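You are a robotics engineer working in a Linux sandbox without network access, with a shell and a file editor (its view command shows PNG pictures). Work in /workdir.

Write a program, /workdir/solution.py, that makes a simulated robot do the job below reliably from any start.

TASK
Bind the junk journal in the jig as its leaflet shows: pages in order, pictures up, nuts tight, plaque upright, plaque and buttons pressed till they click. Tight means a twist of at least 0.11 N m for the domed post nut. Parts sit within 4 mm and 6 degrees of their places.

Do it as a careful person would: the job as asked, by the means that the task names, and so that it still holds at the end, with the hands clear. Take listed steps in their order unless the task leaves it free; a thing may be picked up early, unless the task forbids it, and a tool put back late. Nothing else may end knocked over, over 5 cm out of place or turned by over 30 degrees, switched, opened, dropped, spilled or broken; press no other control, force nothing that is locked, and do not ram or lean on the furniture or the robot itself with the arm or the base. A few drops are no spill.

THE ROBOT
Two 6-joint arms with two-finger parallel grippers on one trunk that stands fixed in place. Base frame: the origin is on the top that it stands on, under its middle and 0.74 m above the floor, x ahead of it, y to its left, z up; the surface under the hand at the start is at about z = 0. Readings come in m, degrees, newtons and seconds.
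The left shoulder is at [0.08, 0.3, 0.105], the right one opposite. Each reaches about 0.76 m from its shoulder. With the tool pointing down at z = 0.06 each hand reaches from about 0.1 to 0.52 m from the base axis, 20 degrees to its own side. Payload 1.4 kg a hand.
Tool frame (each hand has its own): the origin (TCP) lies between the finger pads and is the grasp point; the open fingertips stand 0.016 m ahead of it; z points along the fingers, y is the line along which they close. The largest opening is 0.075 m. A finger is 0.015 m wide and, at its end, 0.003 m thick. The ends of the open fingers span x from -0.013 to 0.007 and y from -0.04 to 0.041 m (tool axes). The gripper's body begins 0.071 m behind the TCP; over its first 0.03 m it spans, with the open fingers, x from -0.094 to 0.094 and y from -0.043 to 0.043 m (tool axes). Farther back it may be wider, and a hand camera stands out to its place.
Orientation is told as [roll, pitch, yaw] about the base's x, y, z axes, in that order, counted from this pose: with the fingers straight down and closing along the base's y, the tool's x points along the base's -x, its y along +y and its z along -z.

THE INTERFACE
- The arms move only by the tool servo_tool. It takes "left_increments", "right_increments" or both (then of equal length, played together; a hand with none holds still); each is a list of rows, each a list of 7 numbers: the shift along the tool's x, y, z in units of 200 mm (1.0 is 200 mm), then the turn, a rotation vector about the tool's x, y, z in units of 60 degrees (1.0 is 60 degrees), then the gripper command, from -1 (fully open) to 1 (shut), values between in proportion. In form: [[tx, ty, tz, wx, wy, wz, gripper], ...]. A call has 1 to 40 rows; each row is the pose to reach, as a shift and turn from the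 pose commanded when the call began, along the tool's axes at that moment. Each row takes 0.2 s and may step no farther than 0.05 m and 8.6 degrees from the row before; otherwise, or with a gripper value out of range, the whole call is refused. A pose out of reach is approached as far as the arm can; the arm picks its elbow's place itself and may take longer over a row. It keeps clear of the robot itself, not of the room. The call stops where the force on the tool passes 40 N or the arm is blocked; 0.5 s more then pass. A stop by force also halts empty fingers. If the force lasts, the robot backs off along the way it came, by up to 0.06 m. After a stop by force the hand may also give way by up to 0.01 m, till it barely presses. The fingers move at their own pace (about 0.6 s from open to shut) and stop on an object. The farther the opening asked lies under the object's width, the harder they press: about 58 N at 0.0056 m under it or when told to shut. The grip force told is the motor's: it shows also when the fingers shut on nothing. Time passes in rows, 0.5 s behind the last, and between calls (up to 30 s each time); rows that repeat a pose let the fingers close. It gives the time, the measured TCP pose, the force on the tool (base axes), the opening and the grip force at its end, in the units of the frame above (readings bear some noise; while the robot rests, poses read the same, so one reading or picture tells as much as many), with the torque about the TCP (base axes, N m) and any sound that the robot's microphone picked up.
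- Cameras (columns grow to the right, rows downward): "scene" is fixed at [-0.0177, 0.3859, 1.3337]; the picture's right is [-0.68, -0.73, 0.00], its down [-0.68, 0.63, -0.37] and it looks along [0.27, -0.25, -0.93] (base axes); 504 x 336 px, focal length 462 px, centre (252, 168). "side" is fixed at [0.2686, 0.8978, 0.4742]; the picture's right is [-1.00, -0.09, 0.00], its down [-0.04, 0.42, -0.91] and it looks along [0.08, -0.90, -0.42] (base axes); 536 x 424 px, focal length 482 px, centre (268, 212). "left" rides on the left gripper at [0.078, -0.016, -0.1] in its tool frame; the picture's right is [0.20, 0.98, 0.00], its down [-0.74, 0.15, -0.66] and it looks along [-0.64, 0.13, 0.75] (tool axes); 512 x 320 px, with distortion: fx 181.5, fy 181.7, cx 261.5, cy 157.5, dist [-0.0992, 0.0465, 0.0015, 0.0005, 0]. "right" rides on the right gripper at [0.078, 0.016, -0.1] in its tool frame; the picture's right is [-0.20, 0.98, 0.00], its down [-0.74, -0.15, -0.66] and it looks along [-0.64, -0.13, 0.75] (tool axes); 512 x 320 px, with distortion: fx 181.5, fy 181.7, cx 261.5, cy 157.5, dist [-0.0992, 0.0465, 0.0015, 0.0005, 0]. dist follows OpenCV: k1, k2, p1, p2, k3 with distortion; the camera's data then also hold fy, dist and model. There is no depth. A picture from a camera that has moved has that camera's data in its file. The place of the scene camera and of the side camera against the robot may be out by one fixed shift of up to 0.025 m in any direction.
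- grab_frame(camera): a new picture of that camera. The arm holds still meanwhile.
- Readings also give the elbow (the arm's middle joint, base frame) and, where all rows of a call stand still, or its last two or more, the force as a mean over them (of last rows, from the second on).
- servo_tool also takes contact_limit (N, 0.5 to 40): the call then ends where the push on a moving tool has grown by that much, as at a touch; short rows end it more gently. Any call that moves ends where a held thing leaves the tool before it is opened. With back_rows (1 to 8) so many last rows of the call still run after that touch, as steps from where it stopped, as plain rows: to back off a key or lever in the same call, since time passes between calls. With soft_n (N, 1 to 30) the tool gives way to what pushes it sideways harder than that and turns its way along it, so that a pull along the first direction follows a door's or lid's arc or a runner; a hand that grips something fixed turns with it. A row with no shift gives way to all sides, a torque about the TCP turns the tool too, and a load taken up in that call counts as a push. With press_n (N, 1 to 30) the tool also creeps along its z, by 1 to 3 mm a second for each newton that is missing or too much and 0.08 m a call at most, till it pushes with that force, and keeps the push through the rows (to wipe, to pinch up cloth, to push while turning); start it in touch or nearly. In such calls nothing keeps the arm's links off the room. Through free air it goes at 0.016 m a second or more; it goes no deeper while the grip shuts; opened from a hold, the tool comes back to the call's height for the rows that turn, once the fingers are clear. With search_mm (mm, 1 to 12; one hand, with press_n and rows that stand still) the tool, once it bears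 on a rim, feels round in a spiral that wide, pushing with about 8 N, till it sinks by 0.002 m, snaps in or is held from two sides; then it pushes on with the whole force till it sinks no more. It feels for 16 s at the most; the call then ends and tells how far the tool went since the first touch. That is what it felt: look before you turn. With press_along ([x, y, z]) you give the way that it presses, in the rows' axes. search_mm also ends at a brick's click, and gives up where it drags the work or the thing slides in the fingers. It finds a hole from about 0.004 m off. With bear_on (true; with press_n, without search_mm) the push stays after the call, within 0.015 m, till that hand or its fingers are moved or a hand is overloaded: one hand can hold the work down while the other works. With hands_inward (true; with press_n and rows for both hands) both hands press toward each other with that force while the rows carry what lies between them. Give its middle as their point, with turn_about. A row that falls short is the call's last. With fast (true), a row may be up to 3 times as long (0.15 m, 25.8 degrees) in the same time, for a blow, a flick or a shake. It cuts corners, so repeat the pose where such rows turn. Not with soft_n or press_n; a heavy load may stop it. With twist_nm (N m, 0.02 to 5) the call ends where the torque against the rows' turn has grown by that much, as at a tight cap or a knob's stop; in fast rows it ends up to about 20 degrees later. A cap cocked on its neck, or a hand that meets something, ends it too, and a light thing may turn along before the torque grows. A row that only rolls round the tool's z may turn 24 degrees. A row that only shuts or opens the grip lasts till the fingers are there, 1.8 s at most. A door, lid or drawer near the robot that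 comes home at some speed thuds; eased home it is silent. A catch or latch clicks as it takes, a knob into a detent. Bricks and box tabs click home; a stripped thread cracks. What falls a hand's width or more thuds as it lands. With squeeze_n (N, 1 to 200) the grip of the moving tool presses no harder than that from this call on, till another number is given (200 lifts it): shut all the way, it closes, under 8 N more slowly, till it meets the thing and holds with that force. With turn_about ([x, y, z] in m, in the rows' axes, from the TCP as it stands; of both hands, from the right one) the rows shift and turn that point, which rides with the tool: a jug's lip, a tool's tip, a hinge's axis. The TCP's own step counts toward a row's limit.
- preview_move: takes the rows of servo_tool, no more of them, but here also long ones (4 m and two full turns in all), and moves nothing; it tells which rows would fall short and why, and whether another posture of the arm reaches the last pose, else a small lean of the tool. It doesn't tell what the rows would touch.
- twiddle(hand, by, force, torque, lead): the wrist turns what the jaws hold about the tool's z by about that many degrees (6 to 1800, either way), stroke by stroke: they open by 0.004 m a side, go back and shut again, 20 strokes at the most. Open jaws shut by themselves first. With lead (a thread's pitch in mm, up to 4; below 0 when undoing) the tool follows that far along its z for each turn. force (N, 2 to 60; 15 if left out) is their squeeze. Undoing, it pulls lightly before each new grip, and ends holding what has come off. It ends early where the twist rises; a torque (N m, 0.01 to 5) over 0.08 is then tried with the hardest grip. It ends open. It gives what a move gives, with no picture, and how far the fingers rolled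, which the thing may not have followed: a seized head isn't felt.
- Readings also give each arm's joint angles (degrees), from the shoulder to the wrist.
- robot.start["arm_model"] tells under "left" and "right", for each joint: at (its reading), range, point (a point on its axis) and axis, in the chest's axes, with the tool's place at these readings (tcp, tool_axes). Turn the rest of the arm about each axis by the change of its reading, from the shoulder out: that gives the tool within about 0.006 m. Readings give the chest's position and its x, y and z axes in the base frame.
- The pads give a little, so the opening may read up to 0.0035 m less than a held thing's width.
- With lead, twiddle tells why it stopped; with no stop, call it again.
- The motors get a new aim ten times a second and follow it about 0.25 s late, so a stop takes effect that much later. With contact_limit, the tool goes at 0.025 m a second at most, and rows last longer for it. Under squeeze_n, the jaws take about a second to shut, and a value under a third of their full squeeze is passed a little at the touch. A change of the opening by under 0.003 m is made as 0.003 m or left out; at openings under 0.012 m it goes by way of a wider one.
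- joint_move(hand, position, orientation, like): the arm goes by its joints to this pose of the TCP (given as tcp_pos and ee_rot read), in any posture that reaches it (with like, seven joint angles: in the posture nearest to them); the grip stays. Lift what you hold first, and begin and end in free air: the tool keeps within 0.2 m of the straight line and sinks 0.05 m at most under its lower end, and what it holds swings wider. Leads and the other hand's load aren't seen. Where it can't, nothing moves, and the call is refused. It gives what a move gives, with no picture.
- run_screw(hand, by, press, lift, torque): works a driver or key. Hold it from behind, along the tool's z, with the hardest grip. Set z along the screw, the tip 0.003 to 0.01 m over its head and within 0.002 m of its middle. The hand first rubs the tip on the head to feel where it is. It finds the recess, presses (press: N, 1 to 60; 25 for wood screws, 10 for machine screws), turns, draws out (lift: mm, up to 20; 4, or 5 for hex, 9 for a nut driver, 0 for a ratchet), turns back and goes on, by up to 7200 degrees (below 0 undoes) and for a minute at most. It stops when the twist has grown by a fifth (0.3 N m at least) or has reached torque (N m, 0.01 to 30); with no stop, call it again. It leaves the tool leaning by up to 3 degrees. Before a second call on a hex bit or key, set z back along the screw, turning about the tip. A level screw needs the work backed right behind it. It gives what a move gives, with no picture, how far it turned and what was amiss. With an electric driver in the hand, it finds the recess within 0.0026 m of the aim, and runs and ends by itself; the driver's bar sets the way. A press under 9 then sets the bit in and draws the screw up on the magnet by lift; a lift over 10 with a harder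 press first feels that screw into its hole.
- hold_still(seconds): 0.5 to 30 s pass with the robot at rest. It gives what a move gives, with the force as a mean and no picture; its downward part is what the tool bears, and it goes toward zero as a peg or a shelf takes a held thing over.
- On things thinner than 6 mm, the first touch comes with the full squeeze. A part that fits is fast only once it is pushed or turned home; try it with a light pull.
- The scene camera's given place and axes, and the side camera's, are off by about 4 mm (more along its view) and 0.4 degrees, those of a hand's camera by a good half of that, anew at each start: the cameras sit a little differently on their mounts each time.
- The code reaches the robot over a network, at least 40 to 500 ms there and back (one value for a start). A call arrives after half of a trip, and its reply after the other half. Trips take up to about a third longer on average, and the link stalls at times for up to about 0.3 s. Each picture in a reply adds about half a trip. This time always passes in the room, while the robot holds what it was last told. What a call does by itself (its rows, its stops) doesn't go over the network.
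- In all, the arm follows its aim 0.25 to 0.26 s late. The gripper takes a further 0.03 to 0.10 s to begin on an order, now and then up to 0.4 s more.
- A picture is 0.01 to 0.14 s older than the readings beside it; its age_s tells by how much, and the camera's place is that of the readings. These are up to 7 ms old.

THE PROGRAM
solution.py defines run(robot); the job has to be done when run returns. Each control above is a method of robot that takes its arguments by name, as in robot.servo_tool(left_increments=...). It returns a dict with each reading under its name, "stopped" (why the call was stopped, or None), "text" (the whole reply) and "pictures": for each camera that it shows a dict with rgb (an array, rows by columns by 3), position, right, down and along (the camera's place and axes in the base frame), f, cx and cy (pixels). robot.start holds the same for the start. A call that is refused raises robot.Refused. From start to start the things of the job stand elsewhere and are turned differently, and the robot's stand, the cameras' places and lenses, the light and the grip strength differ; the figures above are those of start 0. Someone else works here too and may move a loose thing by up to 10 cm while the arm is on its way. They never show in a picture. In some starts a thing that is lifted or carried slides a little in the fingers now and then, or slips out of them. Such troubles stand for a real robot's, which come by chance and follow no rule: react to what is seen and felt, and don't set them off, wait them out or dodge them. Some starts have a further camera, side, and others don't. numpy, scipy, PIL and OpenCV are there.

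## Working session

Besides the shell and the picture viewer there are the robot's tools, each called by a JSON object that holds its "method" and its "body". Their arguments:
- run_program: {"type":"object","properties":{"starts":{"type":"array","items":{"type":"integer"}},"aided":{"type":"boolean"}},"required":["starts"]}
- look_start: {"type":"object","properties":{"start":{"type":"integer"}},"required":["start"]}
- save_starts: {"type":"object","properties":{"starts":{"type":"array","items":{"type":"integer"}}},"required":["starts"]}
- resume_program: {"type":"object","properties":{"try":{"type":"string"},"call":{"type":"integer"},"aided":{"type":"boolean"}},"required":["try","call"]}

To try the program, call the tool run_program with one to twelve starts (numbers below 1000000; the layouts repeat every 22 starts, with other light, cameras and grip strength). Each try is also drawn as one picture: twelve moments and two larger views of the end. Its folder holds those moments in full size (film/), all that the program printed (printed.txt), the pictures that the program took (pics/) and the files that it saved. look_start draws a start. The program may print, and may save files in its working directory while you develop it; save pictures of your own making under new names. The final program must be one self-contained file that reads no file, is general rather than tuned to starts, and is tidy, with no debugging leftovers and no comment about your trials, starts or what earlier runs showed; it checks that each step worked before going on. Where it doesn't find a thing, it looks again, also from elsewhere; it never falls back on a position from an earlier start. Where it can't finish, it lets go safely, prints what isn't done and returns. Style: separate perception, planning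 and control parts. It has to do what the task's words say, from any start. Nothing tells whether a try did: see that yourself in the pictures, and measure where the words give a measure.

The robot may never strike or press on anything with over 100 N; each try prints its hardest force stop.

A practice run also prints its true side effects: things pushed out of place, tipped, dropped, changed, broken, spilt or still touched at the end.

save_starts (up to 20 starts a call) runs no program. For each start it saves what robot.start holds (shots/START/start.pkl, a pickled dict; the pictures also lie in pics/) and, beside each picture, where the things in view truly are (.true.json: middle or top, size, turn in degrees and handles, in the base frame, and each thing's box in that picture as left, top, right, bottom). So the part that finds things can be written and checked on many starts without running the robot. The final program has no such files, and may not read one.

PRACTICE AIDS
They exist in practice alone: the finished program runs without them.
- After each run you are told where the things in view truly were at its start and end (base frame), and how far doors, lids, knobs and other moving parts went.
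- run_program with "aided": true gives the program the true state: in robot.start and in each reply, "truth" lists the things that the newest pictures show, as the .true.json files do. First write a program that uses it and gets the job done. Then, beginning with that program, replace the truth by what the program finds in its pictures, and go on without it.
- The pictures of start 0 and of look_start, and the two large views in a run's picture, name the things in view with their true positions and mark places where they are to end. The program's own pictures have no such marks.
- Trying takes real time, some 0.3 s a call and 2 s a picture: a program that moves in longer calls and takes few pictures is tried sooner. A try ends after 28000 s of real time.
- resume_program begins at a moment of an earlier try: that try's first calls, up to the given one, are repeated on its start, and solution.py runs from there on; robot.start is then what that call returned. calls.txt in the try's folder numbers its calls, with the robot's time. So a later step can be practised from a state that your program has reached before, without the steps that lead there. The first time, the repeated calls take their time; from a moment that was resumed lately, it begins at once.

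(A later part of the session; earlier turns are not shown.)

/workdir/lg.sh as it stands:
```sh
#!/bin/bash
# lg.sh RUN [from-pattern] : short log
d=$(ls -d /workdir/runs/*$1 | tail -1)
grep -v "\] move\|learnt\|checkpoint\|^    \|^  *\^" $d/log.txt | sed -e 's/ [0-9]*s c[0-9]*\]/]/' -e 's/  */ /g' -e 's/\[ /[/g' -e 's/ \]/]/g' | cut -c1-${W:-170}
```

```bash
cd /workdir; for f in $(grep -l "left the tool\|thud" runs/0*/replies.txt); do d=$(dirname $f); echo "== $d"; grep -B3 -A1 "left the tool\|thud" $f | sed -e 's/F \[.*\] o/o/' -e 's/stopped in row/row/g' | cut -c1-210; grep -A14 "AGAIN.*left the tool\|AGAIN.*has lost" $d/log.txt | grep -v "move" | grep "lying\|AGAIN" | head -3| cut -c1-150; done 2>/dev/null | head -70
```

```text
== runs/011_start0
78 servo_tool right {'right_increments': 29} t 215.8 stop None p [0.3244, -0.2988, 0.2327] o 0.0004 57.8 []
79 servo_tool right {'right_increments': 40} t 224.8 stop None p [0.1757, -0.0231, 0.2345] o 0.0004 58.4 []
80 servo_tool right {'right_increments': 9} t 227.4 stop None p [0.1915, -0.0734, 0.2348] o 0.0004 58.2 []
81 servo_tool right {'right_increments': 2} t 228.7 stop None p [0.1918, -0.0735, 0.2349] o 0.0304 0.1 ['heard: thud']
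82 servo_tool right {'right_increments': 21} t 233.6 stop None p [0.3207, -0.3002, 0.2354] o 0.0304 0.1 []
--
98 servo_tool right {'right_increments': 36} t 284.7 stop None p [0.3228, -0.2986, 0.2313] o 0.0 41.8 []
99 servo_tool left {'left_increments': 20} t 289.4 stop None p [0.3223, 0.3002, 0.236] o 0.0004 58.6 []
100 servo_tool left {'left_increments': 16} t 293.3 stop None p [0.1263, 0.5488, 0.2373] o 0.0004 57.7 []
101 servo_tool left {'left_increments': 2} t 294.6 stop None p [0.1258, 0.5489, 0.2372] o 0.0304 0.1 ['heard: thud']
102 servo_tool left {'left_increments': 14} t 298.1 stop None p [0.3238, 0.2998, 0.2322] o 0.0304 0.0 []
== runs/024_start47
837 servo_tool left {'left_increments': 2} t 1967.1 stop None p [0.4662, 0.1509, 0.0245] o 0.0186 57.2 []
838 servo_tool left {'left_increments': 4} t 1968.7 stop None p [0.4654, 0.1499, 0.0329] o 0.0186 57.2 []
839 servo_tool left {'left_increments': 5} t 1970.5 stop None p [0.4653, 0.1498, 0.0671] o 0.0186 57.2 []
840 servo_tool left {'left_increments': 19} t 1973.0 stop row 6 (left hand): the held thing left the tool; the commanded pose is now the measured one p [0.4279, 0.1192, 0.172] o 0.0 43.1 ['row 6 (left hand): th
841 servo_tool left {'left_increments': 2} t 1974.3 stop None p [0.4281, 0.1195, 0.172] o 0.032 0.1 []
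[840 1973s c77] AGAIN the left arm was stopped: stopped in row 6 (left hand): the held thing left the tool; the commanded pose is now the measured one
[840 1973s c77] AGAIN the left hand has lost what it held 
== runs/024_start54
686 servo_tool left {'left_increments': 2} t 1468.8 stop None p [0.1202, 0.1708, 0.0192] o 0.018 54.2 []
687 servo_tool left {'left_increments': 4} t 1470.2 stop None p [0.1198, 0.1707, 0.0315] o 0.018 53.5 []
688 servo_tool left {'left_increments': 6} t 1472.0 stop None p [0.12, 0.1712, 0.0697] o 0.0112 0.0 []
689 servo_tool left {'left_increments': 28} t 1473.0 stop row 1 (left hand): the held thing left the tool; the commanded pose is now the measured one p [0.1207, 0.1704, 0.0701] o 0.0 42.2 ['row 1 (left hand): t
690 servo_tool left {'left_increments': 2} t 1474.2 stop None p [0.1206, 0.1704, 0.0701] o 0.032 0.0 []
[689 1473s c68] AGAIN the left arm was stopped: stopped in row 1 (left hand): the held thing left the tool; the commanded pose is now the measured one
[689 1473s c68] AGAIN the left hand has lost what it held 
[695 1483s c69] #162 lying_nut match 0.58/26 d [-1.4  1.5  0. ] [0. 0. 0.] 0 [439.1 389.2   0. ]
== runs/027_start67
106 servo_tool left {'left_increments': 2} t 230.3 stop None p [0.2363, -0.1865, 0.1626] o 0.0003 60.4 []
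107 servo_tool left {'left_increments': 2} t 231.4 stop None p [0.2367, -0.1871, 0.1692] o 0.0003 60.1 []
108 servo_tool left {'left_increments': 11} t 234.2 stop None p [0.2395, -0.1829, 0.3026] o 0.0003 60.0 []
110 servo_tool left {'left_increments': 25} t 240.3 stop row 25 (left hand): the held thing left the tool; the commanded pose is now the measured one p [0.3538, 0.0805, 0.3458] o 0.0 46.1 ['heard: thud, thud', 
111 servo_tool right {'right_increments': 2} t 241.5 stop None p [0.3127, -0.3693, 0.2328] o 0.02 0.0 []
[110 240s c15] AGAIN the left arm was stopped: stopped in row 25 (left hand): the held thing left the tool; the commanded pose is now the measured one
[110 240s c15] AGAIN the left hand has lost what it held 
== runs/029_start62
738 servo_tool left {'left_increments': 3} t 1664.5 stop None p [0.1727, 0.0719, 0.0216] o 0.0319 0.0 []
740 servo_tool left {'left_increments': 2} t 1666.5 stop None p [0.1729, 0.0717, 0.0222] o 0.0187 52.4 []
741 servo_tool left {'left_increments': 4} t 1668.0 stop None p [0.1729, 0.0722, 0.0341] o 0.0187 51.8 []
742 servo_tool left {'left_increments': 6} t 1670.0 stop row 6 (left hand): the held thing left the tool; the commanded pose is now the measured one p [0.174, 0.0725, 0.0716] o 0.0 39.7 ['row 6 (left hand): the
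743 servo_tool left {'left_increments': 2} t 1671.3 stop None p [0.1737, 0.0721, 0.0713] o 0.0319 0.0 []
[742 1670s c69] AGAIN the left arm was stopped: stopped in row 6 (left hand): the held thing left the tool; the commanded pose is now the measured one
```

```bash
cd /workdir; W=170 ./lg.sh 027_start67 | grep -B16 -A2 "AGAIN" | head -40; sed -n '/^9[6-9] /p;/^10[0-9] /p;/^110 /p' runs/027_start67/replies.txt | cut -c1-200; ls runs/027_start67/f | tail -8
```

```text
[81] #24 held_ledger match 0.57/139 d [-0.4 -0.1 2.1] [-0.4 0.1 -0.2]
[81] holes [1.2 -0.5 75.3 1.2 -0.8 76.2]
[84] #25 held_ledger match 0.58/143 d [-0.2 -0.4 2.3] [-0.5 0.1 -0.1]
[84] holes [0.3 -0. 76.2 0.3 -0.5 77.]
[86] #26 held_ledger match 0.40/138 d [-1.3 -0.2 0.8] [-0.1 0.1 -0.2]
[86] holes [-0.5 0.5 63.9 -0.5 -0.1 64.1]
[92] push short [-1. 0.8 -1.]
[94] #27 laid match 0.28/134 d [-0.1 0.9 0.1] [-0. 0. -0.] ledger [-0.1 1. 44.6 -0.1 0.9 44.6]
[99] #28 rack match 0.45/471 d [3.2 1.5 -0.] [-0.1 0.1 0.2]
[99] #29 slot match 0.36/93 d [-0. -0.1 0.4] [-0. -0.2 0.] 1
[103] risen -0.000 stalls 0 [1.0, -1.1, 0.4] [0.0, 0.3, 1.5] [-0.07, 0.05, -0.03]
[104] risen 0.007 stalls 0 [1.0, -2.6, -1.5] [0.8, 0.5, 0.0] [-0.01, 0.0, -0.01]
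[105] risen 0.013 stalls 0 [0.8, 1.2, -4.1] [-0.2, -0.1, 0.9] [-0.11, 0.0, -0.05]
[106] risen 0.019 stalls 0 [0.0, 0.1, -2.4] [-1.1, 0.1, 0.9] [-0.02, 0.0, -0.01]
[107] risen 0.026 stalls 0 [0.1, 0.3, -2.0] [0.5, 0.4, 0.4] [0.01, 0.02, -0.05]
[109] #30 out
[110] AGAIN the left arm was stopped: stopped in row 25 (left hand): the held thing left the tool; the commanded pose is now the measured one 
[110] AGAIN the left hand has lost what it held 
[112] Traceback (most recent call last):
 File "/workdir/src/f_control.py", line 18, in persist
96 servo_tool right {'right_increments': 18} t 211.2 stop None p [0.3128, -0.3692, 0.2342] F [1.0, 1.2, 2.3] M [0.09, 0.03, -0.04] o 0.0 45.2 []
97 servo_tool left {'left_increments': 40} t 219.8 stop None p [0.2424, -0.159, 0.1766] F [1.6, -2.2, 2.1] M [-0.02, -0.05, -0.01] o 0.0141 0.0 []
98 servo_tool left {'left_increments': 3} t 221.1 stop None p [0.2437, -0.1538, 0.1639] F [-0.9, -0.5, 1.4] M [0.01, -0.05, 0.02] o 0.0141 0.2 []
100 servo_tool left {'left_increments': 2} t 222.5 stop None p [0.247, -0.1602, 0.1551] F [-2.2, 4.7, -1.4] M [0.09, -0.02, -0.03] o 0.0141 0.0 []
101 servo_tool left {'left_increments': 7} t 224.5 stop None p [0.2464, -0.1856, 0.1411] F [-3.3, 6.0, -1.6] M [0.0, 0.01, -0.01] o 0.0141 0.1 []
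102 servo_tool left {'left_increments': 2} t 225.7 stop None p [0.2459, -0.1868, 0.142] F [-1.4, 3.8, 0.1] M [0.08, -0.07, -0.07] o 0.0003 59.4 []
103 servo_tool left {'left_increments': 4} t 227.1 stop None p [0.2364, -0.1895, 0.1432] F [1.0, -1.1, 0.4] M [-0.07, 0.05, -0.03] o 0.0003 60.0 []
104 servo_tool left {'left_increments': 3} t 228.3 stop None p [0.2363, -0.1879, 0.1504] F [1.0, -2.6, -1.5] M [-0.01, 0.0, -0.01] o 0.0003 60.1 []
105 servo_tool left {'left_increments': 2} t 229.3 stop None p [0.236, -0.1873, 0.1566] F [0.8, 1.2, -4.1] M [-0.11, 0.0, -0.05] o 0.0003 60.0 []
106 servo_tool left {'left_increments': 2} t 230.3 stop None p [0.2363, -0.1865, 0.1626] F [0.0, 0.1, -2.4] M [-0.02, 0.0, -0.01] o 0.0003 60.4 []
107 servo_tool left {'left_increments': 2} t 231.4 stop None p [0.2367, -0.1871, 0.1692] F [0.1, 0.3, -2.0] M [0.01, 0.02, -0.05] o 0.0003 60.1 []
108 servo_tool left {'left_increments': 11} t 234.2 stop None p [0.2395, -0.1829, 0.3026] F [-2.5, 4.2, -4.4] M [-0.07, -0.02, 0.03] o 0.0003 60.0 []
110 servo_tool left {'left_increments': 25} t 240.3 stop stopped in row 25 (left hand): the held thing left the tool; the commanded pose is now the measured one p [0.3538, 0.0805, 0.3458] F [0.4, -1.4
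027.pkl
027_laid.jpg
028.pkl
028_rack.jpg
029.pkl
029_slot.jpg
030.pkl
030_out.jpg
```

```bash
cd /workdir; cat src/e_plans.py
```

```text
# =============================================================================
# Planning: obstacles, places to look from, and holds on the sheets
# =============================================================================

SHEET_OPENING = 0.014
STAND_OFF = 0.04
SLOT_LIFT = 0.028
HAND_GAP = 0.022


def obstacles(bench, jig_top=None, open_rack=False, without_slot=None, floor=0.022, leaflet=0.19):
    """Boxes round all that stands on the table; `floor` covers the small things that lie about."""
    x, y = bench.jig[:2, 3]
    if jig_top is None:
        jig_top = max([POST_TOP + 0.006] + [part.T[2, 3] + PART_SIZES[part.kind][2] for part in bench.mounted])
    slope = turn(Y, -55)
    boxes = [Box(pose((0, 0, floor - 1)), (5, 5, 1)),
             Box(pose((0, y - 1.565, 0)), (5, 1, 5)),
             Box(pose(), (0.05, 0.05, 0.065)),
             Box(pose((-0.1, 0, 0.5)), (0.133, 0.035, 0.5)),
             Box(pose((x + leaflet, y + 0.51, 0) + slope @ (0.17, 0, -0.05), slope), (0.17, 0.7, 0.05)),
             Box(pose((x + 0.05, y + 0.44, 0)), (0.14, 0.085, 0.05)),
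             Box(pose((x, y + 0.78, 0)), (0.11, 0.19, 0.1)),
             Box(bench.jig, (*JIG_SIZE[:2] / 2, jig_top))]
    rise = turn(Y, -np.degrees(np.arctan(SLOT_RISE / SLOT_PITCH)))
    if bench.rack is None:
        return boxes + [Box(pose((x + 0.03, y - 0.25, 0)), (0.24, 0.16, 0.19))]
    boxes.append(Box(bench.rack @ pose((0, 0, RACK_SIZE[2]), rise) @ pose(-0.05 * Z), (0.147, 0.058, 0.05)))
    if open_rack:
        boxes += [Box(bench.sheet_in(slot), sheet_size(SLOTS[slot]) / 2) for slot in bench.leans if slot != without_slot]
    elif bench.leans:
        first, last = (slot_pose(slot)[:3, 3] for slot in (min(bench.leans), max(bench.leans)))
        boxes.append(Box(bench.rack @ pose((first + last) / 2, rise), (norm(last - first) / 2 + 0.022, 0.051, 0.072)))
    return boxes


def sheet_balls(name, T):
    """Balls that cover a sheet with the pose T."""
    x, y = sheet_size(name)[:2] / 2 - 0.007
    return placed(T, np.array([(a, b, 0, 0.01) for a in np.linspace(-x, x, 7) for b in np.linspace(-y, y, 5)]))


def effort(a, b):
    """How far apart postures are, in units of about a quarter turn."""
    return np.linalg.norm((a - b) * [1, 1, 1, 0.7, 0.7, 0.5], axis=-1) / 90


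def blocked(eyes, points, balls):
    """For each eye (n, 3) and point (n, k, 3): whether a ball stands between them."""
    rays, centres = points - eyes[:, None], balls[:, :3] - eyes[:, None]
    length = np.linalg.norm(rays, axis=-1, keepdims=True)
    along = rays @ centres.transpose(0, 2, 1) / length
    inside = balls[:, 3] ** 2 - (centres ** 2).sum(-1)[:, None] + along ** 2
    return ((inside > 0) & (along > 0.03) & (along < length)).any(-1)


class Sight(NamedTuple):
    """What a camera should see, and from where: within `cone` degrees of the line `towards` from the first point."""
    points: np.ndarray
    towards: np.ndarray
    cone: float
    distances: tuple


def viewpoints(space, sight, seed, margin=0.025, count=8000):
    """Postures from which the hand's camera has about that sight, and the merit of each."""
    rng, model, points, towards = np.random.default_rng(seed), space.model, sight.points, unit(sight.towards)
    slant = rng.uniform(0, 1, count) ** 0.7 * rng.choice([1, 1, 2], count)
    tips = np.radians(np.minimum(sight.cone * slant, 100))[:, None]
    away = np.cos(tips) * towards + np.sin(tips) * unit(np.cross(towards, rng.normal(size=(count, 3))))
    distance = rng.uniform(*sight.distances, count)
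    eyes = points[0] + away * distance[:, None]
    along = unit(points.mean(0) - eyes)
    across = unit(np.cross(along, rng.normal(size=(count, 3))))
    axes = np.stack([across, np.cross(along, across), along], -1)
    cameras = pose(eyes, axes @ turns(0, -rng.uniform(-5, 30, count)) @ turns(1, rng.uniform(-40, 40, count)))
    q = model.joints(cameras @ inverse(model.mount))
    merit = np.minimum(joint_room(q), 12) / 40 - 0.5 * slant ** 2 - 0.8 * np.log(distance / sight.distances[0])
    q, cameras, merit = (part[joint_room(q) > 3] for part in (q, cameras, merit))
    local = (points - cameras[:, None, :3, 3]) @ cameras[:, :3, :3]
    seen = (np.abs(local[..., :2]) < local[..., 2:] * [1.35, 0.85]).all(-1)
    seen &= ~blocked(np.zeros((len(q), 3)), local, placed(inverse(model.mount), space.carried))
    best = np.argsort(-merit - 4 * seen.mean(1) - seen[:, 0])[:500]
    q, eyes, seen, merit = q[best], cameras[best, :3, 3], seen[best], merit[best]
    if space.other_balls is not None:
        seen &= ~blocked(eyes, np.broadcast_to(points, seen.shape + (3,)), space.other_balls)
    free = space.clearance(q) > margin
    return q[free], (merit + 4 * seen.mean(1) + seen[:, 0])[free]


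def best_viewpoint(space, near, sights, shun=(), seed=0):
    """A good posture for one of the sights, near the posture `near` and unlike those in `shun`."""
    q, merit = (np.concatenate(part) for part in zip(*(viewpoints(space, sight, seed) for sight in sights)))
    if not len(q):
        raise Trouble(f"the {space.model.hand} hand finds no place to look from")
    merit = merit - 0.25 * effort(q, near)
    if len(shun):
        merit += 2 * np.minimum(effort(q[:, None], np.array(shun)).min(1), 0.6)
    return q[np.argmax(merit)]


def jig_points(bench):
    corners = np.array(list(itertools.product((-0.5, 0, 0.5), (-0.5, 0.5), (1,)))) * JIG_SIZE
    return apply(bench.jig, np.vstack([LINING * Z, corners, POSTS + POST_TOP * Z]))


def edge_hold(point, angle, side):
    """Tool pose in a sheet's frame for a pinch at `point`; the fingers come from the direction `angle`."""
    c, s = np.cos(np.radians(angle)), np.sin(np.radians(angle))
    z, x = np.array([-c, -s, 0]), side * np.array([-s, c, 0])
    return pose((*point, 0), np.stack([x, np.cross(z, x), z], 1))


def clamped(T):
    """A measured pinch, put back into the sheet's plane, where the fingers keep it."""
    return edge_hold(T[:2, 3], np.degrees(np.arctan2(-T[1, 2], -T[0, 2])), -np.sign(T[2, 1]))


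def edge_holds(name):
    """Pinches all round a sheet."""
    x, y = sheet_size(name)[:2] / 2 - 0.004
    places = [((a, side * y), side * 90) for side in (-1, 1) for a in (-0.048, -0.025, 0, 0.025, 0.04, 0.052)]
    places += [((side * x, b), 90 - side * 90) for side in (-1, 1) for b in (-0.032, 0, 0.032)]
    return np.array([edge_hold(point, outward + slant, side)
                     for point, outward in places for slant in range(-40, 41, 10) for side in (-1, 1)])


def backed(T, distance=STAND_OFF):
    return T @ pose(-distance * Z)


def ease(space, poses, enough=0.02):
    """How well the arm takes each row of poses (n, k, 4, 4): 1 is with room to spare, below 0 is not at all."""
    q = space.model.joints(poses)
    room = np.minimum(joint_room(q), (np.nan_to_num(q[..., 2]) - 25) / 2)
    result = np.minimum((room.min(1) - 2) / 12, 1)
    result[np.abs(np.diff(np.nan_to_num(q), axis=1)).max((1, 2), initial=0) > 60] = -1
    able = result > 0
    if able.any():
        gap = space.clearance(q[able].reshape(-1, 6)).reshape(able.sum(), -1).min(1) / enough
        result[able] = np.minimum(result[able], gap) + 0.1 * np.minimum(gap, 2)
    return result


def slim(balls):
    """A hand's balls with the fingers counted as thinner, for work in which they must come near things."""
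    balls = balls.copy()
    balls[:2 * len(FINGER_BALLS), 3] -= 0.007
    return balls


class Hold(NamedTuple):
    """A hand and its tool's pose in the frame of the thing that it holds."""
    hand: str
    T: np.ndarray


def post_boxes(bench):
    return [Box(bench.jig @ pose(hole), (0.002, 0.002, POST_TOP)) for hole in POSTS]


def pick_options(model, bench, slot):
    """Ways to take a sheet from the rack: merit, hold, and where the sheet leaves to, from upright in its slot."""
    name, sheet, holds = SLOTS[slot], bench.sheet_in(slot), edge_holds(SLOTS[slot])
    boxes = obstacles(bench, jig_top=stack_top(bench.laid), open_rack=True, without_slot=slot) + post_boxes(bench)
    hand, upright = slim(hand_balls(model.hand, SHEET_OPENING)), bench.rack @ upright_in(slot)
    space, lift = Space(model, hand, boxes), pose(SLOT_LIFT * X)
    merits = ease(space, np.stack([backed(sheet @ holds), sheet @ holds], 1))
    space.carried = slim(hand_balls(model.hand, 0))
    merits = np.minimum(merits, ease(space, np.stack([upright @ holds, upright @ lift @ holds], 1), 0.008))
    exits = pose([(0.16, 0, 0), (0.12, 0.115, 0), (0.07, 0.115, 0), (0.12, -0.115, 0), (0.07, -0.115, 0)])
    halfway = pose((exits[:, :3, 3] + lift[:3, 3]) / 2)
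    options = []
    for k in np.argsort(-merits)[:min(30, (merits > 0).sum())]:
        space.carried = np.vstack([slim(hand_balls(model.hand, 0)), sheet_balls(name, inverse(holds[k])) - [0, 0, 0, 0.009]])
        out = ease(space, upright @ np.stack([halfway, exits], 1) @ holds[k], 0.008)
        if out.max() > 0:
            merit = min(merits[k], out.max() + 0.2) - norm(holds[k, :3, 3])
            options.append((merit, Hold(model.hand, holds[k]), exits[np.argmax(out)]))
    return options


def plan_hold_down(space, bench, slot):
    """Poses over and on the rack's top for shut fingers that hold it down near a slot."""
    spots = np.array([(x, y, RACK_SIZE[2] + x * SLOT_RISE / SLOT_PITCH)
                      for x in (np.arange(len(SLOTS) - 1) - 4.5) * SLOT_PITCH for y in (-0.04, -0.02, 0, 0.02, 0.04)])
    attitudes = Rotation.random(2500, random_state=0).as_matrix()
    poses = bench.rack @ (pose(spots[:, None], attitudes[attitudes[:, 2, 2] < -0.6]) @ pose(-FINGER_REACH * Z)).reshape(-1, 4, 4)
    away = np.linalg.norm((poses[:, :3, 3] - bench.sheet_in(slot)[:3, 3])[:, :2], axis=1)
    poses, away = poses[away < 0.1], away[away < 0.1]
    space.carried = slim(hand_balls(space.model.hand, 0))
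    merits = ease(space, np.stack([backed(poses), backed(poses, 0.012)], 1))
    if merits.max() < 0.4:
        raise Trouble("there is no room to hold the rack down")
    folded = np.nan_to_num(np.maximum(space.model.joints(poses)[:, 2] - 135, 0))
    on = poses[np.argmax(2 * merits - 4 * away - poses[:, 2, 2] - folded / 40)]
    return backed(on), shifted(on, -0.003 * Z)


def over_posts(bench, name, height, tilt):
    """Pose of a sheet with its holes on the posts' lines and its underside there at that height, in the mean."""
    R = turn(Y, tilt[1]) @ turn(X, tilt[0])
    return bench.jig @ pose(POSTS.mean(0) + height * Z, R) @ pose(sheet_size(name)[2] / 2 * Z - sheet_holes(name).mean(0))


def stagger(tilt):
    """How far each hole of a tilted sheet lies above or below their mean."""
    return abs(np.sin(np.radians(tilt[1]))) * POSTS[1, 0]


def release_height(bench, tilt):
    return max(POST_TOP - 0.007, stack_top(bench.laid) + 0.012) - stagger(tilt)


def lay_options(model, bench, name):
    """Ways to bring a sheet onto the posts: merit, hold, and the sheet's tilt about x and y."""
    x, y = sheet_size(name)[:2] / 2 - 0.004
    ways = [((along - 0.004 * side + 0.008 * np.sin(np.radians(angle - 90)), y), angle, side)
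            for along in (0, 0.012) for angle in range(50, 146, 5) for side in (-1, 1)]
    ways += [((0.059, y), angle, 1) for angle in range(90, 126, 5)]
    holds = np.array([edge_hold(*way) for way in ways])
    space = Space(model, slim(hand_balls(model.hand, SHEET_OPENING)), obstacles(bench, jig_top=stack_top(bench.laid)) + post_boxes(bench))
    options = []
    for pitch in (0.0, 2.5, 5.0):
        spare = release_height(bench, (0, pitch)) - x * np.sin(np.radians(pitch)) - stack_top(bench.laid) - 0.001
        tilt = (min(10.0, np.degrees(spare / (y + 0.042))), pitch)
        low, high = (over_posts(bench, name, z, tilt) @ holds for z in (release_height(bench, tilt), POST_TOP + 0.03))
        merits = ease(space, np.stack([high, low, backed(low, 0.03)], 1), 0.008)
        merits -= pitch / 25 + 7 * np.abs(holds[:, 0, 3]) + 0.1 * np.abs(holds[:, 0, 2])
        options += [(merit, Hold(model.hand, T), tilt) for merit, T in zip(merits, holds) if merit > -0.3 and spare >= 0]
    return options


def waiting_posture(space, bench, high):
    """A posture like `high`, swung aside so far that the jig is open to view."""
    radius = norm(space.model.tool(high)[:2, 3] - arm_base(space.model.hand)[:2])
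    q = high + np.outer([1, -1], np.eye(6)[0]) * np.degrees(0.16 / radius)
    outward = -MIRROR[space.model.hand] * (space.model.tool(q)[:, 1, 3] - bench.jig[1, 3])
    return q[np.argmax(np.minimum(space.clearance(q), 0.03) + 0.05 * outward)]


def plan_push(model, bench, tool):
    """Poses over and on the stack for pushing it down between the posts, with the tool turned about as it is."""
    spot = apply(bench.jig, POSTS.mean(0))
    attitudes = np.array([turn(X, steep) @ turn(Z, swing) @ tool[:3, :3]
                          for steep in (10, 20, 30, 45, 60) for swing in (-20, -10, 0, 10, 20)])
    poses = np.stack([pose(spot + height * Z, attitudes) @ pose(-FINGER_REACH * Z)
                      for height in (POST_TOP + 0.016, stack_top(bench.laid) + 0.002)], 1)
    space = Space(model, hand_balls(model.hand, 0), obstacles(bench, jig_top=0.0) + post_boxes(bench))
    merits = ease(space, poses, 0.015) - 0.3 * np.nan_to_num(effort(model.joints(poses[:, 0]), model.joints(tool)))
    return poses[np.argmax(merits)]


def hand_room(hold, others):
    """Gap between a hand on a sheet and the other hand at each of the other holds, also as they come and go."""
    mine = np.vstack([placed(T, hand_balls(hold.hand, 0.02)) for T in (hold.T, backed(hold.T))])
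    theirs = hand_balls(other(hold.hand), 0.02)
    return np.minimum(ball_gap(placed(others, theirs), mine), ball_gap(placed(backed(others), theirs), mine))


def passes_needed(hold, wanted):
    if hold.hand == wanted.hand:
        return 2
    return 1 if hand_room(hold, wanted.T) > HAND_GAP else 3


def wear(hold, failed):
    """How many of the holds that have failed are like this one."""
    return sum(old.hand == hold.hand and apart(old.T, hold.T)[1] < 35 for old in failed)


def plan_sheet(models, bench, slot, failed=()):
    """The pick and the lay that together suit a sheet best, the pick unlike those that have failed."""
    picks = sorted(((merit - 0.4 * wear(hold, failed), hold, way_out) for hand in HANDS
                    for merit, hold, way_out in pick_options(models[hand], bench, slot)), key=lambda o: -o[0])
    lays = sorted((o for hand in HANDS for o in lay_options(models[hand], bench, SLOTS[slot])), key=lambda o: -o[0])
    if not picks or not lays:
        raise Trouble(f"the {SLOTS[slot]} sheet is out of reach")
    best, most = None, -np.inf
    for pick, lay in itertools.product(picks, lays[:40]):
        if min(pick[0], 0.9) + lay[0] - 0.15 > most:
            merit = min(pick[0], 0.9) + lay[0] - 0.15 * passes_needed(pick[1], lay[1])
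            if merit > most:
                best, most = (pick[1:], lay[1:]), merit
    return best


def next_holds(name, hold, wanted):
    """Holds for the free hand that bring the sheet one pass nearer to the wanted hold."""
    passes = passes_needed(hold, wanted)
    if passes == 1:
        return wanted.T[None]
    holds = edge_holds(name)
    room = hand_room(hold, holds)
    if passes == 2:
        room = np.minimum(room, hand_room(wanted, holds))
    return holds[room >= min(room.max(), 0.045)]


def plan_pass(models, bench, name, hold, holds, near, seed=0):
    """A pose of the sheet at which the free hand can take it with one of `holds`, and that hold."""
    rng, count, boxes = np.random.default_rng(seed), 30000, obstacles(bench)
    giver, taker = hold.hand, other(hold.hand)
    middle = np.array([0.3, 0.5 * bench.jig[1, 3] - 0.03, 0.25])
    attitudes = Rotation.random(count, random_state=seed).as_matrix()
    sheets = pose(middle + rng.normal(size=(count, 3)) * [0.04, 0.05, 0.04], attitudes)
    sheets = sheets[joint_room(models[giver].joints(sheets @ hold.T)) > 8]
    chosen = holds[rng.integers(len(holds), size=len(sheets))]
    q = {hand: models[hand].joints(np.stack([backed(sheets @ T), sheets @ T], 1))
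         for hand, T in ((giver, hold.T), (taker, chosen))}
    room = np.minimum(*(joint_room(q[hand]).min(1) for hand in HANDS))
    merit = np.minimum(room, 22) / 22 - 3 * np.linalg.norm(chosen[:, :3, 3], axis=1) \
        - 0.25 * sum(effort(q[hand][:, 1], near[hand]) for hand in HANDS)
    hands = {hand: hand_balls(hand, 0.02) for hand in HANDS}
    for k in np.argsort(-np.where(room > 6, merit, -99))[:min(200, (room > 6).sum())]:
        giving = np.vstack(arm_balls(models[giver], q[giver][k, 1], hands[giver]))
        if (min(box.gap(sheet_balls(name, sheets[k])) for box in boxes) > 0.03
                and Space(models[giver], hands[giver], boxes).clearance(q[giver][k]).min() > 0.025
                and Space(models[taker], hands[taker], boxes).clearance(q[taker][k]).min() > 0.025
                and Space(models[taker], hands[taker], [], giving).clearance(q[taker][k]).min() > HAND_GAP - 0.003):
            return sheets[k], Hold(taker, chosen[k])
    raise Trouble(f"no place to pass the {name} sheet from hand to hand")
```

```bash
cd /workdir; cat src/b_vision.py | sed -n 1,414p
```

```text
# =============================================================================
# Perception: pictures, shapes, and fitting a shape to its edges
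# =============================================================================

UNKNOWN = (np.nan, np.nan, np.nan)


def tones(rgb):
    """Log brightness, warmth and greenness of colours; shadows change only the first."""
    r, g, b = np.moveaxis(np.log(np.asarray(rgb, np.float32) + 12), -1, 0)
    return np.stack([(r + g + b) / 3, r - b, 1.5 * (g - (r + b) / 2)], -1)


def sample(image, uv):
    """Bilinear samples of an image at pixel positions (..., 2)."""
    flat = np.asarray(uv, np.float32).reshape(-1, 2)
    count = len(flat)
    grid = np.resize(flat, (count // 512 + 1, 512, 2))
    out = cv2.remap(image, grid, None, cv2.INTER_LINEAR, borderMode=cv2.BORDER_REPLICATE)
    return out.reshape((-1,) + image.shape[2:])[:count].reshape(np.shape(uv)[:-1] + image.shape[2:])


def told_pose(picture):
    axes = np.stack([picture["right"], picture["down"], picture["along"]], 1)
    return pose(picture["position"], Rotation.from_matrix(axes).as_matrix())


class View:
    """One picture, its lens, the camera's pose T, and how far off the robot's own parts hide things in it."""

    def __init__(self, picture, T, robot_balls):
        self.rgb = np.ascontiguousarray(picture["rgb"], np.float32)
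        self.tones = tones(cv2.GaussianBlur(self.rgb, (0, 0), 0.6))
        self.f = np.array([picture["f"], picture.get("fy", picture["f"])], float)
        self.centre = np.array([picture["cx"], picture["cy"]], float)
        self.lens = np.array(picture.get("dist", np.zeros(5)), float)
        self.size = np.array(self.rgb.shape[1::-1])
        self.T = T
        u, v = np.meshgrid(*(np.arange(1, n + 2, 3) for n in self.size))
        along = self.rays(np.stack([u, v], -1)) @ (robot_balls[:, :3] - self.eye).T
        inside = robot_balls[:, 3] ** 2 - ((robot_balls[:, :3] - self.eye) ** 2).sum(1) + along ** 2
        entry = along - np.sqrt(np.maximum(inside, 0))
        self.robot_depth = np.where((inside > 0) & (entry > 0.012), entry, 9.0).min(1).reshape(u.shape)

    @property
    def eye(self):
        return self.T[:3, 3]

    def project(self, points):
        d = (np.asarray(points, float) - self.eye) @ self.T[:3, :3]
        depth = np.maximum(d[..., 2], 1e-3)
        x, y = np.clip(d[..., 0] / depth, -3, 3), np.clip(d[..., 1] / depth, -3, 3)
        k1, k2, p1, p2, k3 = self.lens
        r2 = x * x + y * y
        gain = 1 + r2 * (k1 + r2 * (k2 + r2 * k3))
        return np.stack([x * gain + 2 * p1 * x * y + p2 * (r2 + 2 * x * x),
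                         y * gain + p1 * (r2 + 2 * y * y) + 2 * p2 * x * y], -1) * self.f + self.centre

    def rays(self, uv):
        K = np.array([[self.f[0], 0, self.centre[0]], [0, self.f[1], self.centre[1]], [0, 0, 1]])
        xy = cv2.undistortPointsIter(np.asarray(uv, float).reshape(-1, 1, 2), K, self.lens, None, None,
                                     (cv2.TERM_CRITERIA_COUNT, 20, 0))[:, 0]
        return unit(np.c_[xy, np.ones(len(xy))] @ self.T[:3, :3].T)

    def on_level(self, uv, height):
        rays = self.rays(uv)
        return self.eye + rays * ((height - self.eye[2]) / rays[:, 2])[:, None]

    def open_at(self, uv, distance, border=3):
        """Whether something that far off would be seen at these pixels."""
        cell = np.clip(uv, 0, self.size - 1).astype(int) // 3
        within = ((uv >= border) & (uv <= self.size - 1 - border)).all(-1)
        return within & (self.robot_depth[cell[..., 1], cell[..., 0]] > distance + 0.004)

    def shows(self, points, border=3):
        return self.open_at(self.project(points), np.linalg.norm(points - self.eye, axis=-1), border)

    def plan(self, T, half, step):
        """The picture as seen square on to the x-y plane of T: rows along x, columns along y."""
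        x, y = (np.arange(-round(h / step), round(h / step) + 1) * step for h in half)
        points = apply(T, np.stack(np.broadcast_arrays(x[:, None], y[None], 0.0), -1))
        return sample(self.rgb, self.project(points)), self.shows(points, 1), points


class Block:
    """A box of one colour; `top` is that of its +z face. Edges that are found `by_hue` ignore shadows and gloss."""

    rim = False

    def __init__(self, centre, size, colour, top=None, R=None, edges=True, by_hue=False):
        self.T, self.half = pose(centre, R), np.asarray(size, float) / 2
        self.tones, self.edges, self.by_hue = tones([colour, top or colour]), edges, by_hue

    def outline(self, eye, spacing):
        points, tangents = [], []
        for a in range(3):
            count = int(2 * self.half[a] / spacing)
            b, c = (a + 1) % 3, (a + 2) % 3
            for sb in (-1, 1):
                for sc in (-1, 1):
                    if count and (sb * eye[b] > self.half[b] or sc * eye[c] > self.half[c]):
                        p = np.zeros((count, 3))
                        p[:, a] = ((np.arange(count) + 0.5) / count * 2 - 1) * self.half[a]
                        p[:, b], p[:, c] = sb * self.half[b], sc * self.half[c]
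                        points.append(p)
                        tangents.append(np.tile(np.eye(3)[a], (count, 1)))
        return points, tangents

    def hit(self, eye, rays):
        """Where rays from the eye enter, in ray lengths, and whether that is on the top."""
        with np.errstate(divide="ignore", invalid="ignore"):
            a, b = (-self.half - eye) / rays, (self.half - eye) / rays
        near, far = np.minimum(a, b), np.maximum(a, b)
        entry = near.max(1)
        return np.where((entry < far.min(1)) & (entry > 0), entry, np.inf), (near[:, 2] >= entry) & (eye[2] > 0)


class Card(Block):
    """A thin sheet whose cut edge is a light line."""

    rim = True

    def outline(self, eye, spacing):
        points, tangents = [], []
        for a in (0, 1):
            count = int(2 * self.half[a] / spacing) + 1
            for side in (-1, 1):
                p = np.zeros((count, 3))
                p[:, a] = ((np.arange(count) + 0.5) / count * 2 - 1) * self.half[a]
                p[:, 1 - a] = side * self.half[1 - a]
                p[:, 2] = 0 if side * eye[1 - a] > self.half[1 - a] else np.sign(eye[2]) * self.half[2]
                points.append(p)
                tangents.append(np.tile(np.eye(3)[a], (count, 1)))
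        return points, tangents


class Frame(Card):
    """A light line that is printed round a rectangle."""

    def hit(self, eye, rays):
        return np.full(len(rays), np.inf), np.zeros(len(rays), bool)

    def outline(self, eye, spacing):
        return super().outline(eye, spacing) if eye[2] > 0 else ([], [])


class Wedge(Block):
    """A box whose top rises along x by `slope`; `size` gives its height in the middle."""

    def __init__(self, centre, size, slope, colour):
        super().__init__(centre, size, colour)
        self.slope = slope

    def outline(self, eye, spacing):
        points, tangents = super().outline(eye - Z * self.slope * eye[0], spacing)
        for p, t in zip(points, tangents):
            share = (p[:, 2] / self.half[2] + 1) / 2
            p[:, 2] += share * self.slope * p[:, 0]
            t[:, 2] += share * self.slope * t[:, 0]
        return points, tangents

    def hit(self, eye, rays):
        shear = np.eye(3) - self.slope * np.outer(Z, X)
        deep = Block((0, 0, 0), 2 * self.half + Z, UNKNOWN)
        entry, top = deep.hit(shear @ eye + Z / 2, rays @ shear.T)
        above = eye[2] + np.where(np.isfinite(entry), entry, 0) * rays[:, 2] > -self.half[2]
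        return np.where(above, entry, np.inf), top


class Round(Block):
    """An upright cylinder."""

    def __init__(self, centre, diameter, height, colour, by_hue=False):
        super().__init__(centre, (diameter, diameter, height), colour, by_hue=by_hue)

    def outline(self, eye, spacing):
        r, h = self.half[0], self.half[2]
        a = np.linspace(0, 2 * np.pi, max(12, int(2 * np.pi * r / spacing)), endpoint=False)
        ring = np.stack([np.cos(a), np.sin(a), 0 * a], 1)
        levels = (-h, h) if h > 3e-4 else (h,)
        points, tangents = [r * ring + z * Z for z in levels], [np.cross(Z, ring)] * len(levels)
        count, reach = int(2 * h / spacing), np.hypot(eye[0], eye[1])
        if count and reach > 2 * r:
            for side in (-1, 1):
                b = np.arctan2(eye[1], eye[0]) + side * np.arccos(r / reach)
                z = ((np.arange(count) + 0.5) / count * 2 - 1) * h
                points.append(r * np.array([np.cos(b), np.sin(b), 0]) + z[:, None] * Z)
                tangents.append(np.tile(Z, (count, 1)))
        return points, tangents

    def hit(self, eye, rays):
        a, b = (rays[:, :2] ** 2).sum(1), rays[:, :2] @ eye[:2]
        with np.errstate(divide="ignore", invalid="ignore"):
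            root = np.sqrt(b * b - a * (eye[:2] @ eye[:2] - self.half[0] ** 2))
            low, high = (-self.half[2] - eye[2]) / rays[:, 2], (self.half[2] - eye[2]) / rays[:, 2]
            cap = np.minimum(low, high)
            entry, leave = np.maximum((-b - root) / a, cap), np.minimum((-b + root) / a, np.maximum(low, high))
        return np.where((entry < leave) & (entry > 0), entry, np.inf), (cap >= entry) & (eye[2] > 0)


def cast(eye, points, things, behind):
    """Tones met by the rays from the eye through the points, and how far along; things are (pose, solids)."""
    reach, seen = np.full(len(points), np.inf), np.tile(tones(behind), (len(points), 1))
    for T, solids in things:
        for solid in solids:
            into = inverse(T @ solid.T)
            t, top = solid.hit(apply(into, eye), (points - eye) @ into[:3, :3].T)
            nearer = t < reach
            reach[nearer], seen[nearer] = t[nearer], solid.tones[top[nearer].astype(int)]
    return seen, reach


class Edges:
    """The edges of a shape that one view should show, with the change of tone expected across each."""

    def __init__(self, view, shape, T, around=(), behind=UNKNOWN, pixels=3.0, hidden_too=False):
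        spacing = pixels * norm(T[:3, 3] - view.eye) / view.f[0]
        points, tangents, owner, rim = [np.zeros((0, 3))], [np.zeros((0, 3))], [], []
        for n, solid in enumerate(shape):
            if solid.edges:
                for p, t in zip(*solid.outline(apply(inverse(T @ solid.T), view.eye), spacing)):
                    points.append(apply(solid.T, p))
                    tangents.append(t @ solid.T[:3, :3].T)
                    owner += [n] * len(p)
                    rim += [solid.rim and p[0, 2] == 0] * len(p)
        local, rim = np.vstack(points), np.array(rim, bool)
        points, tangents = apply(T, local), np.vstack(tangents) @ T[:3, :3].T
        rays = points - view.eye
        distance = np.linalg.norm(rays, axis=1)
        across = unit(np.cross(tangents, rays) + 1e-12) * distance[:, None] / view.f[0]
        side = np.where(rim, 1.5, 0.7)[:, None] * across
        seen, reach = cast(view.eye, np.vstack([points - side, points + side, points]), [(T, shape), *around], behind)
        (before, after, _), reach = np.split(seen, 3), np.split(reach, 3)[2]
        by_hue = np.array([shape[n].by_hue for n in owner], bool)
        weights = np.where(by_hue[:, None], [0, 1, 2], 1).astype(np.float32)
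        change = (after - before) * weights
        plain = (np.abs(change).max(1) < 0.02) | (np.isnan(before[:, 0]) & np.isnan(after[:, 0]))
        keep = (reach > np.where(rim, 0.98, 0.996)) & (rim | ~plain) & (hidden_too | view.shows(points))
        uv = view.project(points)
        along = unit(view.project(points + 1e-4 * tangents) - uv + 1e-12)
        normal = np.stack([-along[:, 1], along[:, 0]], 1)
        normal *= np.sign(((view.project(points + across) - uv) * normal).sum(1, keepdims=True))
        self.view, self.local, self.normal, self.rim = view, local[keep], normal[keep], rim[keep]
        self.change = np.where(plain[:, None], 0, change)[keep].astype(np.float32)
        self.by_hue, self.weights, self.distance = by_hue[keep], weights[keep], distance[keep]

    def __len__(self):
        return len(self.local)

    def likeness(self, change):
        """How well measured changes of tone (points, trials, 3) suit the expected ones: 0 to about 1."""
        expected, change = self.change[:, None], change * self.weights[:, None]
        size = np.sqrt((change ** 2).sum(-1)) + 1e-6
        wanted = np.sqrt((expected ** 2).sum(-1)) + 1e-6
        cosine = np.maximum((change * expected).sum(-1) / (size * wanted), 0)
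        known = cosine ** 2 * size / (size + np.minimum(0.25 * wanted, 0.2))
        return np.where(np.isnan(wanted), 0.8 * size / (size + 0.12), known)

    def rim_likeness(self, before, middle, after):
        """The same for a light line, from the brightness on it and on its two sides."""
        rise = np.maximum(middle - np.maximum(before, after), 0) * self.rim[:, None]
        return rise / (rise + 0.07)

    def scores(self, uv, image, width):
        """Likeness at pixel positions (points, trials, 2); hidden ones count as middling."""
        step = width * self.normal[:, None]
        like = self.likeness(sample(image, uv + step) - sample(image, uv - step))
        if self.rim.any():
            like = np.maximum(like, self.rim_likeness(*(sample(image, uv + k * step)[..., 0] for k in (-1.5, 0, 1.5))))
        return np.where(self.view.open_at(uv, self.distance[:, None], 0), like, 0.15)

    def measure(self, uv, reach):
        """Offset along the normal to the best edge within reach, and its likeness."""
        t = np.arange(-reach - 2.5, reach + 2.51, 0.5)
        along = self.normal[:, ::-1] * [1, -1]
        line = uv[:, None] + t[:, None] * self.normal[:, None]
        colours = sum(sample(self.view.rgb, line + k * along[:, None]) for k in (-1, 0, 1)) / 3
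        shade, t, before, after = tones(colours), t[4:-4], colours[:, 2:-6], colours[:, 6:-2]
        contrast = np.where(self.by_hue[:, None, None], np.cross(before, after), after - before)
        step = best_peak(t, np.linalg.norm(contrast, axis=-1), self.likeness(shade[:, 6:-2] - shade[:, 2:-6]))
        light = shade[..., 0]
        line = best_peak(t, colours[:, 4:-4].sum(-1), self.rim_likeness(light[:, :-8], light[:, 4:-4], light[:, 8:]))
        return np.where(line[1] > 0.6 * step[1], [line[0], np.maximum(line[1], step[1])], step)


def best_peak(t, strength, likeness):
    """Per row: place and likeness of the peak of strength that suits best, near ones preferred."""
    peak = (strength[:, 1:-1] >= strength[:, :-2]) & (strength[:, 1:-1] >= strength[:, 2:])
    best = 1 + np.argmax(likeness[:, 1:-1] * peak * np.exp(-0.5 * (t[1:-1] / t[-1]) ** 2), axis=1)
    rows = np.arange(len(strength))
    a, b, c = (strength[rows, best + k] for k in (-1, 0, 1))
    fine = np.clip((a - c) / np.minimum(2 * (a - 2 * b + c), -1e-6), -0.5, 0.5)
    return t[best] + 0.5 * fine, likeness[rows, best] * peak[rows, best - 1]


def freedoms(shift, degrees, axes=None, pivot=(0, 0, 0)):
    """Expected errors of a pose, as rows of shift and turn: along and about `axes`, turning about `pivot`."""
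    axes = np.eye(3) if axes is None else axes
    shifts = [np.r_[s * a, 0, 0, 0] for s, a in zip(np.broadcast_to(shift, 3), axes.T) if s]
    spins = [np.radians(d) * np.r_[np.cross(pivot, a), a] for d, a in zip(np.broadcast_to(degrees, 3), axes.T) if d]
    return np.array(shifts + spins).reshape(-1, 6)


def camera_freedoms(view, T, shift, degrees):
    """The same for an object at T, as they come from a doubt about the camera's pose."""
    return freedoms(shift, degrees, pivot=apply(inverse(T), view.eye))


class Fit:
    """Fits the pose of a shape to one or more views. `loose` holds the expected errors of the guess."""

    def __init__(self, views, shape, guess, loose, around=(), behind=UNKNOWN):
        self.views, self.shape, self.guess, self.loose = views, shape, guess, loose
        self.around, self.behind = around, behind
        self.x = np.zeros(len(loose))
        self.edges, self.likeness, self.offsets = [], np.zeros(0), np.zeros(0)
        self.information = np.zeros((len(loose), len(loose)))

    @property
    def T(self):
        return self.guess @ nudge(self.x @ self.loose)

    def find_edges(self, pixels):
        found = [Edges(view, self.shape, self.T, self.around, self.behind, pixels) for view in self.views]
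        self.edges = [edges for edges in found if len(edges)]

    def pixels(self, edges):
        """Pixel positions of the edge points and their derivatives (points, 2, freedoms)."""
        T = self.T
        moves = self.loose[:, None, :3] + np.cross(self.loose[:, None, 3:], edges.local)
        uv = edges.view.project(apply(T, edges.local))
        return uv, np.moveaxis(edges.view.project(apply(T, edges.local + 0.01 * moves)) - uv, 0, -1) / 0.01

    def search(self, tries=1500, keep=6, pixels=6.0):
        """Looks widely for the pose, from blurred to sharp, and then refines it."""
        self.find_edges(pixels)
        if not self.edges:
            return self
        rng = np.random.default_rng(0)
        linear = [self.pixels(edges) for edges in self.edges]
        slopes = np.vstack([np.einsum("nik,ni->nk", J, e.normal) for (_, J), e in zip(linear, self.edges)])
        stiffness = slopes.T @ slopes / len(slopes)
        seeds, spread = self.x[None], np.eye(len(self.x))
        for width in (4.0, 3.0, 2.0, 1.4, 1.0):
            if width > 1.5 and np.trace(stiffness) < width ** 2:
                continue
            trials = seeds[np.arange(tries) % len(seeds)]
            trials[len(seeds):] += rng.normal(size=(tries - len(seeds), len(self.x))) @ spread.T
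            score = sum(e.scores((uv[..., None] + J @ (trials - self.x).T).transpose(0, 2, 1).astype(np.float32),
                                 cv2.GaussianBlur(e.view.tones, (0, 0), 0.4 * width), width).sum(0)
                        for (uv, J), e in zip(linear, self.edges)) / len(slopes) - 0.003 * (trials ** 2).sum(1)
            order, seeds = np.argsort(-score)[:200], []
            for x in trials[order]:
                if len(seeds) < keep and all((x - s) @ stiffness @ (x - s) > width ** 2 for s in seeds):
                    seeds.append(x)
            seeds, tries = np.array(seeds), max(tries * 2 // 3, 400)
            spread = np.linalg.cholesky(np.linalg.inv(2 * np.eye(len(self.x)) + stiffness * len(self.x) / width ** 2))
        results = []
        for x in seeds[:3]:
            self.x = x.copy()
            self.refine((2.5, 1.5), pixels)
            results.append((self.match - 0.003 * self.x @ self.x, self.x))
        self.x = max(results, key=lambda result: result[0])[1]
        return self.refine((1.5, 1.5))

    def refine(self, reaches=(4, 3, 2, 1.5, 1.5), pixels=3.0):
        """Draws the shape onto the nearest suitable edges."""
        for n, reach in enumerate(reaches):
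            if n % 3 == 0:
                self.find_edges(pixels)
            if not self.edges:
                self.likeness = self.offsets = np.zeros(0)
                return self
            parts = []
            for edges in self.edges:
                uv, J = self.pixels(edges)
                parts.append((np.einsum("nik,ni->nk", J, edges.normal), *edges.measure(uv, reach)))
            slopes, offsets, self.likeness = (np.concatenate(part) for part in zip(*parts))
            step = np.zeros(len(self.x))
            for scale in (0.6 * reach, 0.4 * reach, 0.3 * reach, 0.3 * reach):
                weight = pixels / 3 * self.likeness ** 2 / (1 + ((offsets - slopes @ step) / scale) ** 2) ** 2
                self.information = slopes.T @ (weight[:, None] * slopes)
                step = np.linalg.solve(self.information + np.eye(len(step)), slopes.T @ (weight * offsets) - self.x)
            self.x, self.offsets = self.x + step, offsets - slopes @ step
        return self

    @property
    def support(self):
        """Per edge point: how well the picture bears it out."""
        return self.likeness * np.exp(-0.5 * (self.offsets / 0.7) ** 2)

    @property
    def match(self):
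        return float(self.support.sum() / (len(self.offsets) + 3))


def scan(view, shape, area, yaws, behind, pixels, count=4):
    """The likeliest places of a shape that stands on the table within area ((x0, x1), (y0, y1))."""
    tile, found = 0.15, []
    image = cv2.GaussianBlur(view.tones, (0, 0), 1.0)
    for x, y, yaw in itertools.product(*(np.arange(low + tile / 2, high + tile / 2, tile) for low, high in area), yaws):
        T = flat_pose((x, y, 0), yaw)
        if (T[:3, 3] - view.eye) @ view.T[:3, 2] < 0.1 or np.abs(view.project(T[:3, 3]) / view.size - 0.5).max() > 0.7:
            continue
        edges = Edges(view, shape, T, behind=behind, pixels=pixels, hidden_too=True)
        steps = np.arange(-tile / 2, tile / 2, max(2.2 * norm(T[:3, 3] - view.eye) / view.f[0], 0.005))
        shifts = np.array([(a, b, 0) for a in steps for b in steps])
        score = edges.scores(view.project(apply(T, edges.local)[:, None] + shifts), image, 2.0).mean(0)
        found += [(score[k], shifted(T, shifts[k])) for k in np.argsort(-score)[:3]]
    places = []
    for _, T in sorted(found, key=lambda item: -item[0]):
        if len(places) < count and all(apart(T, seen)[0] > 0.018 for seen in places):
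            places.append(T)
    return places
```

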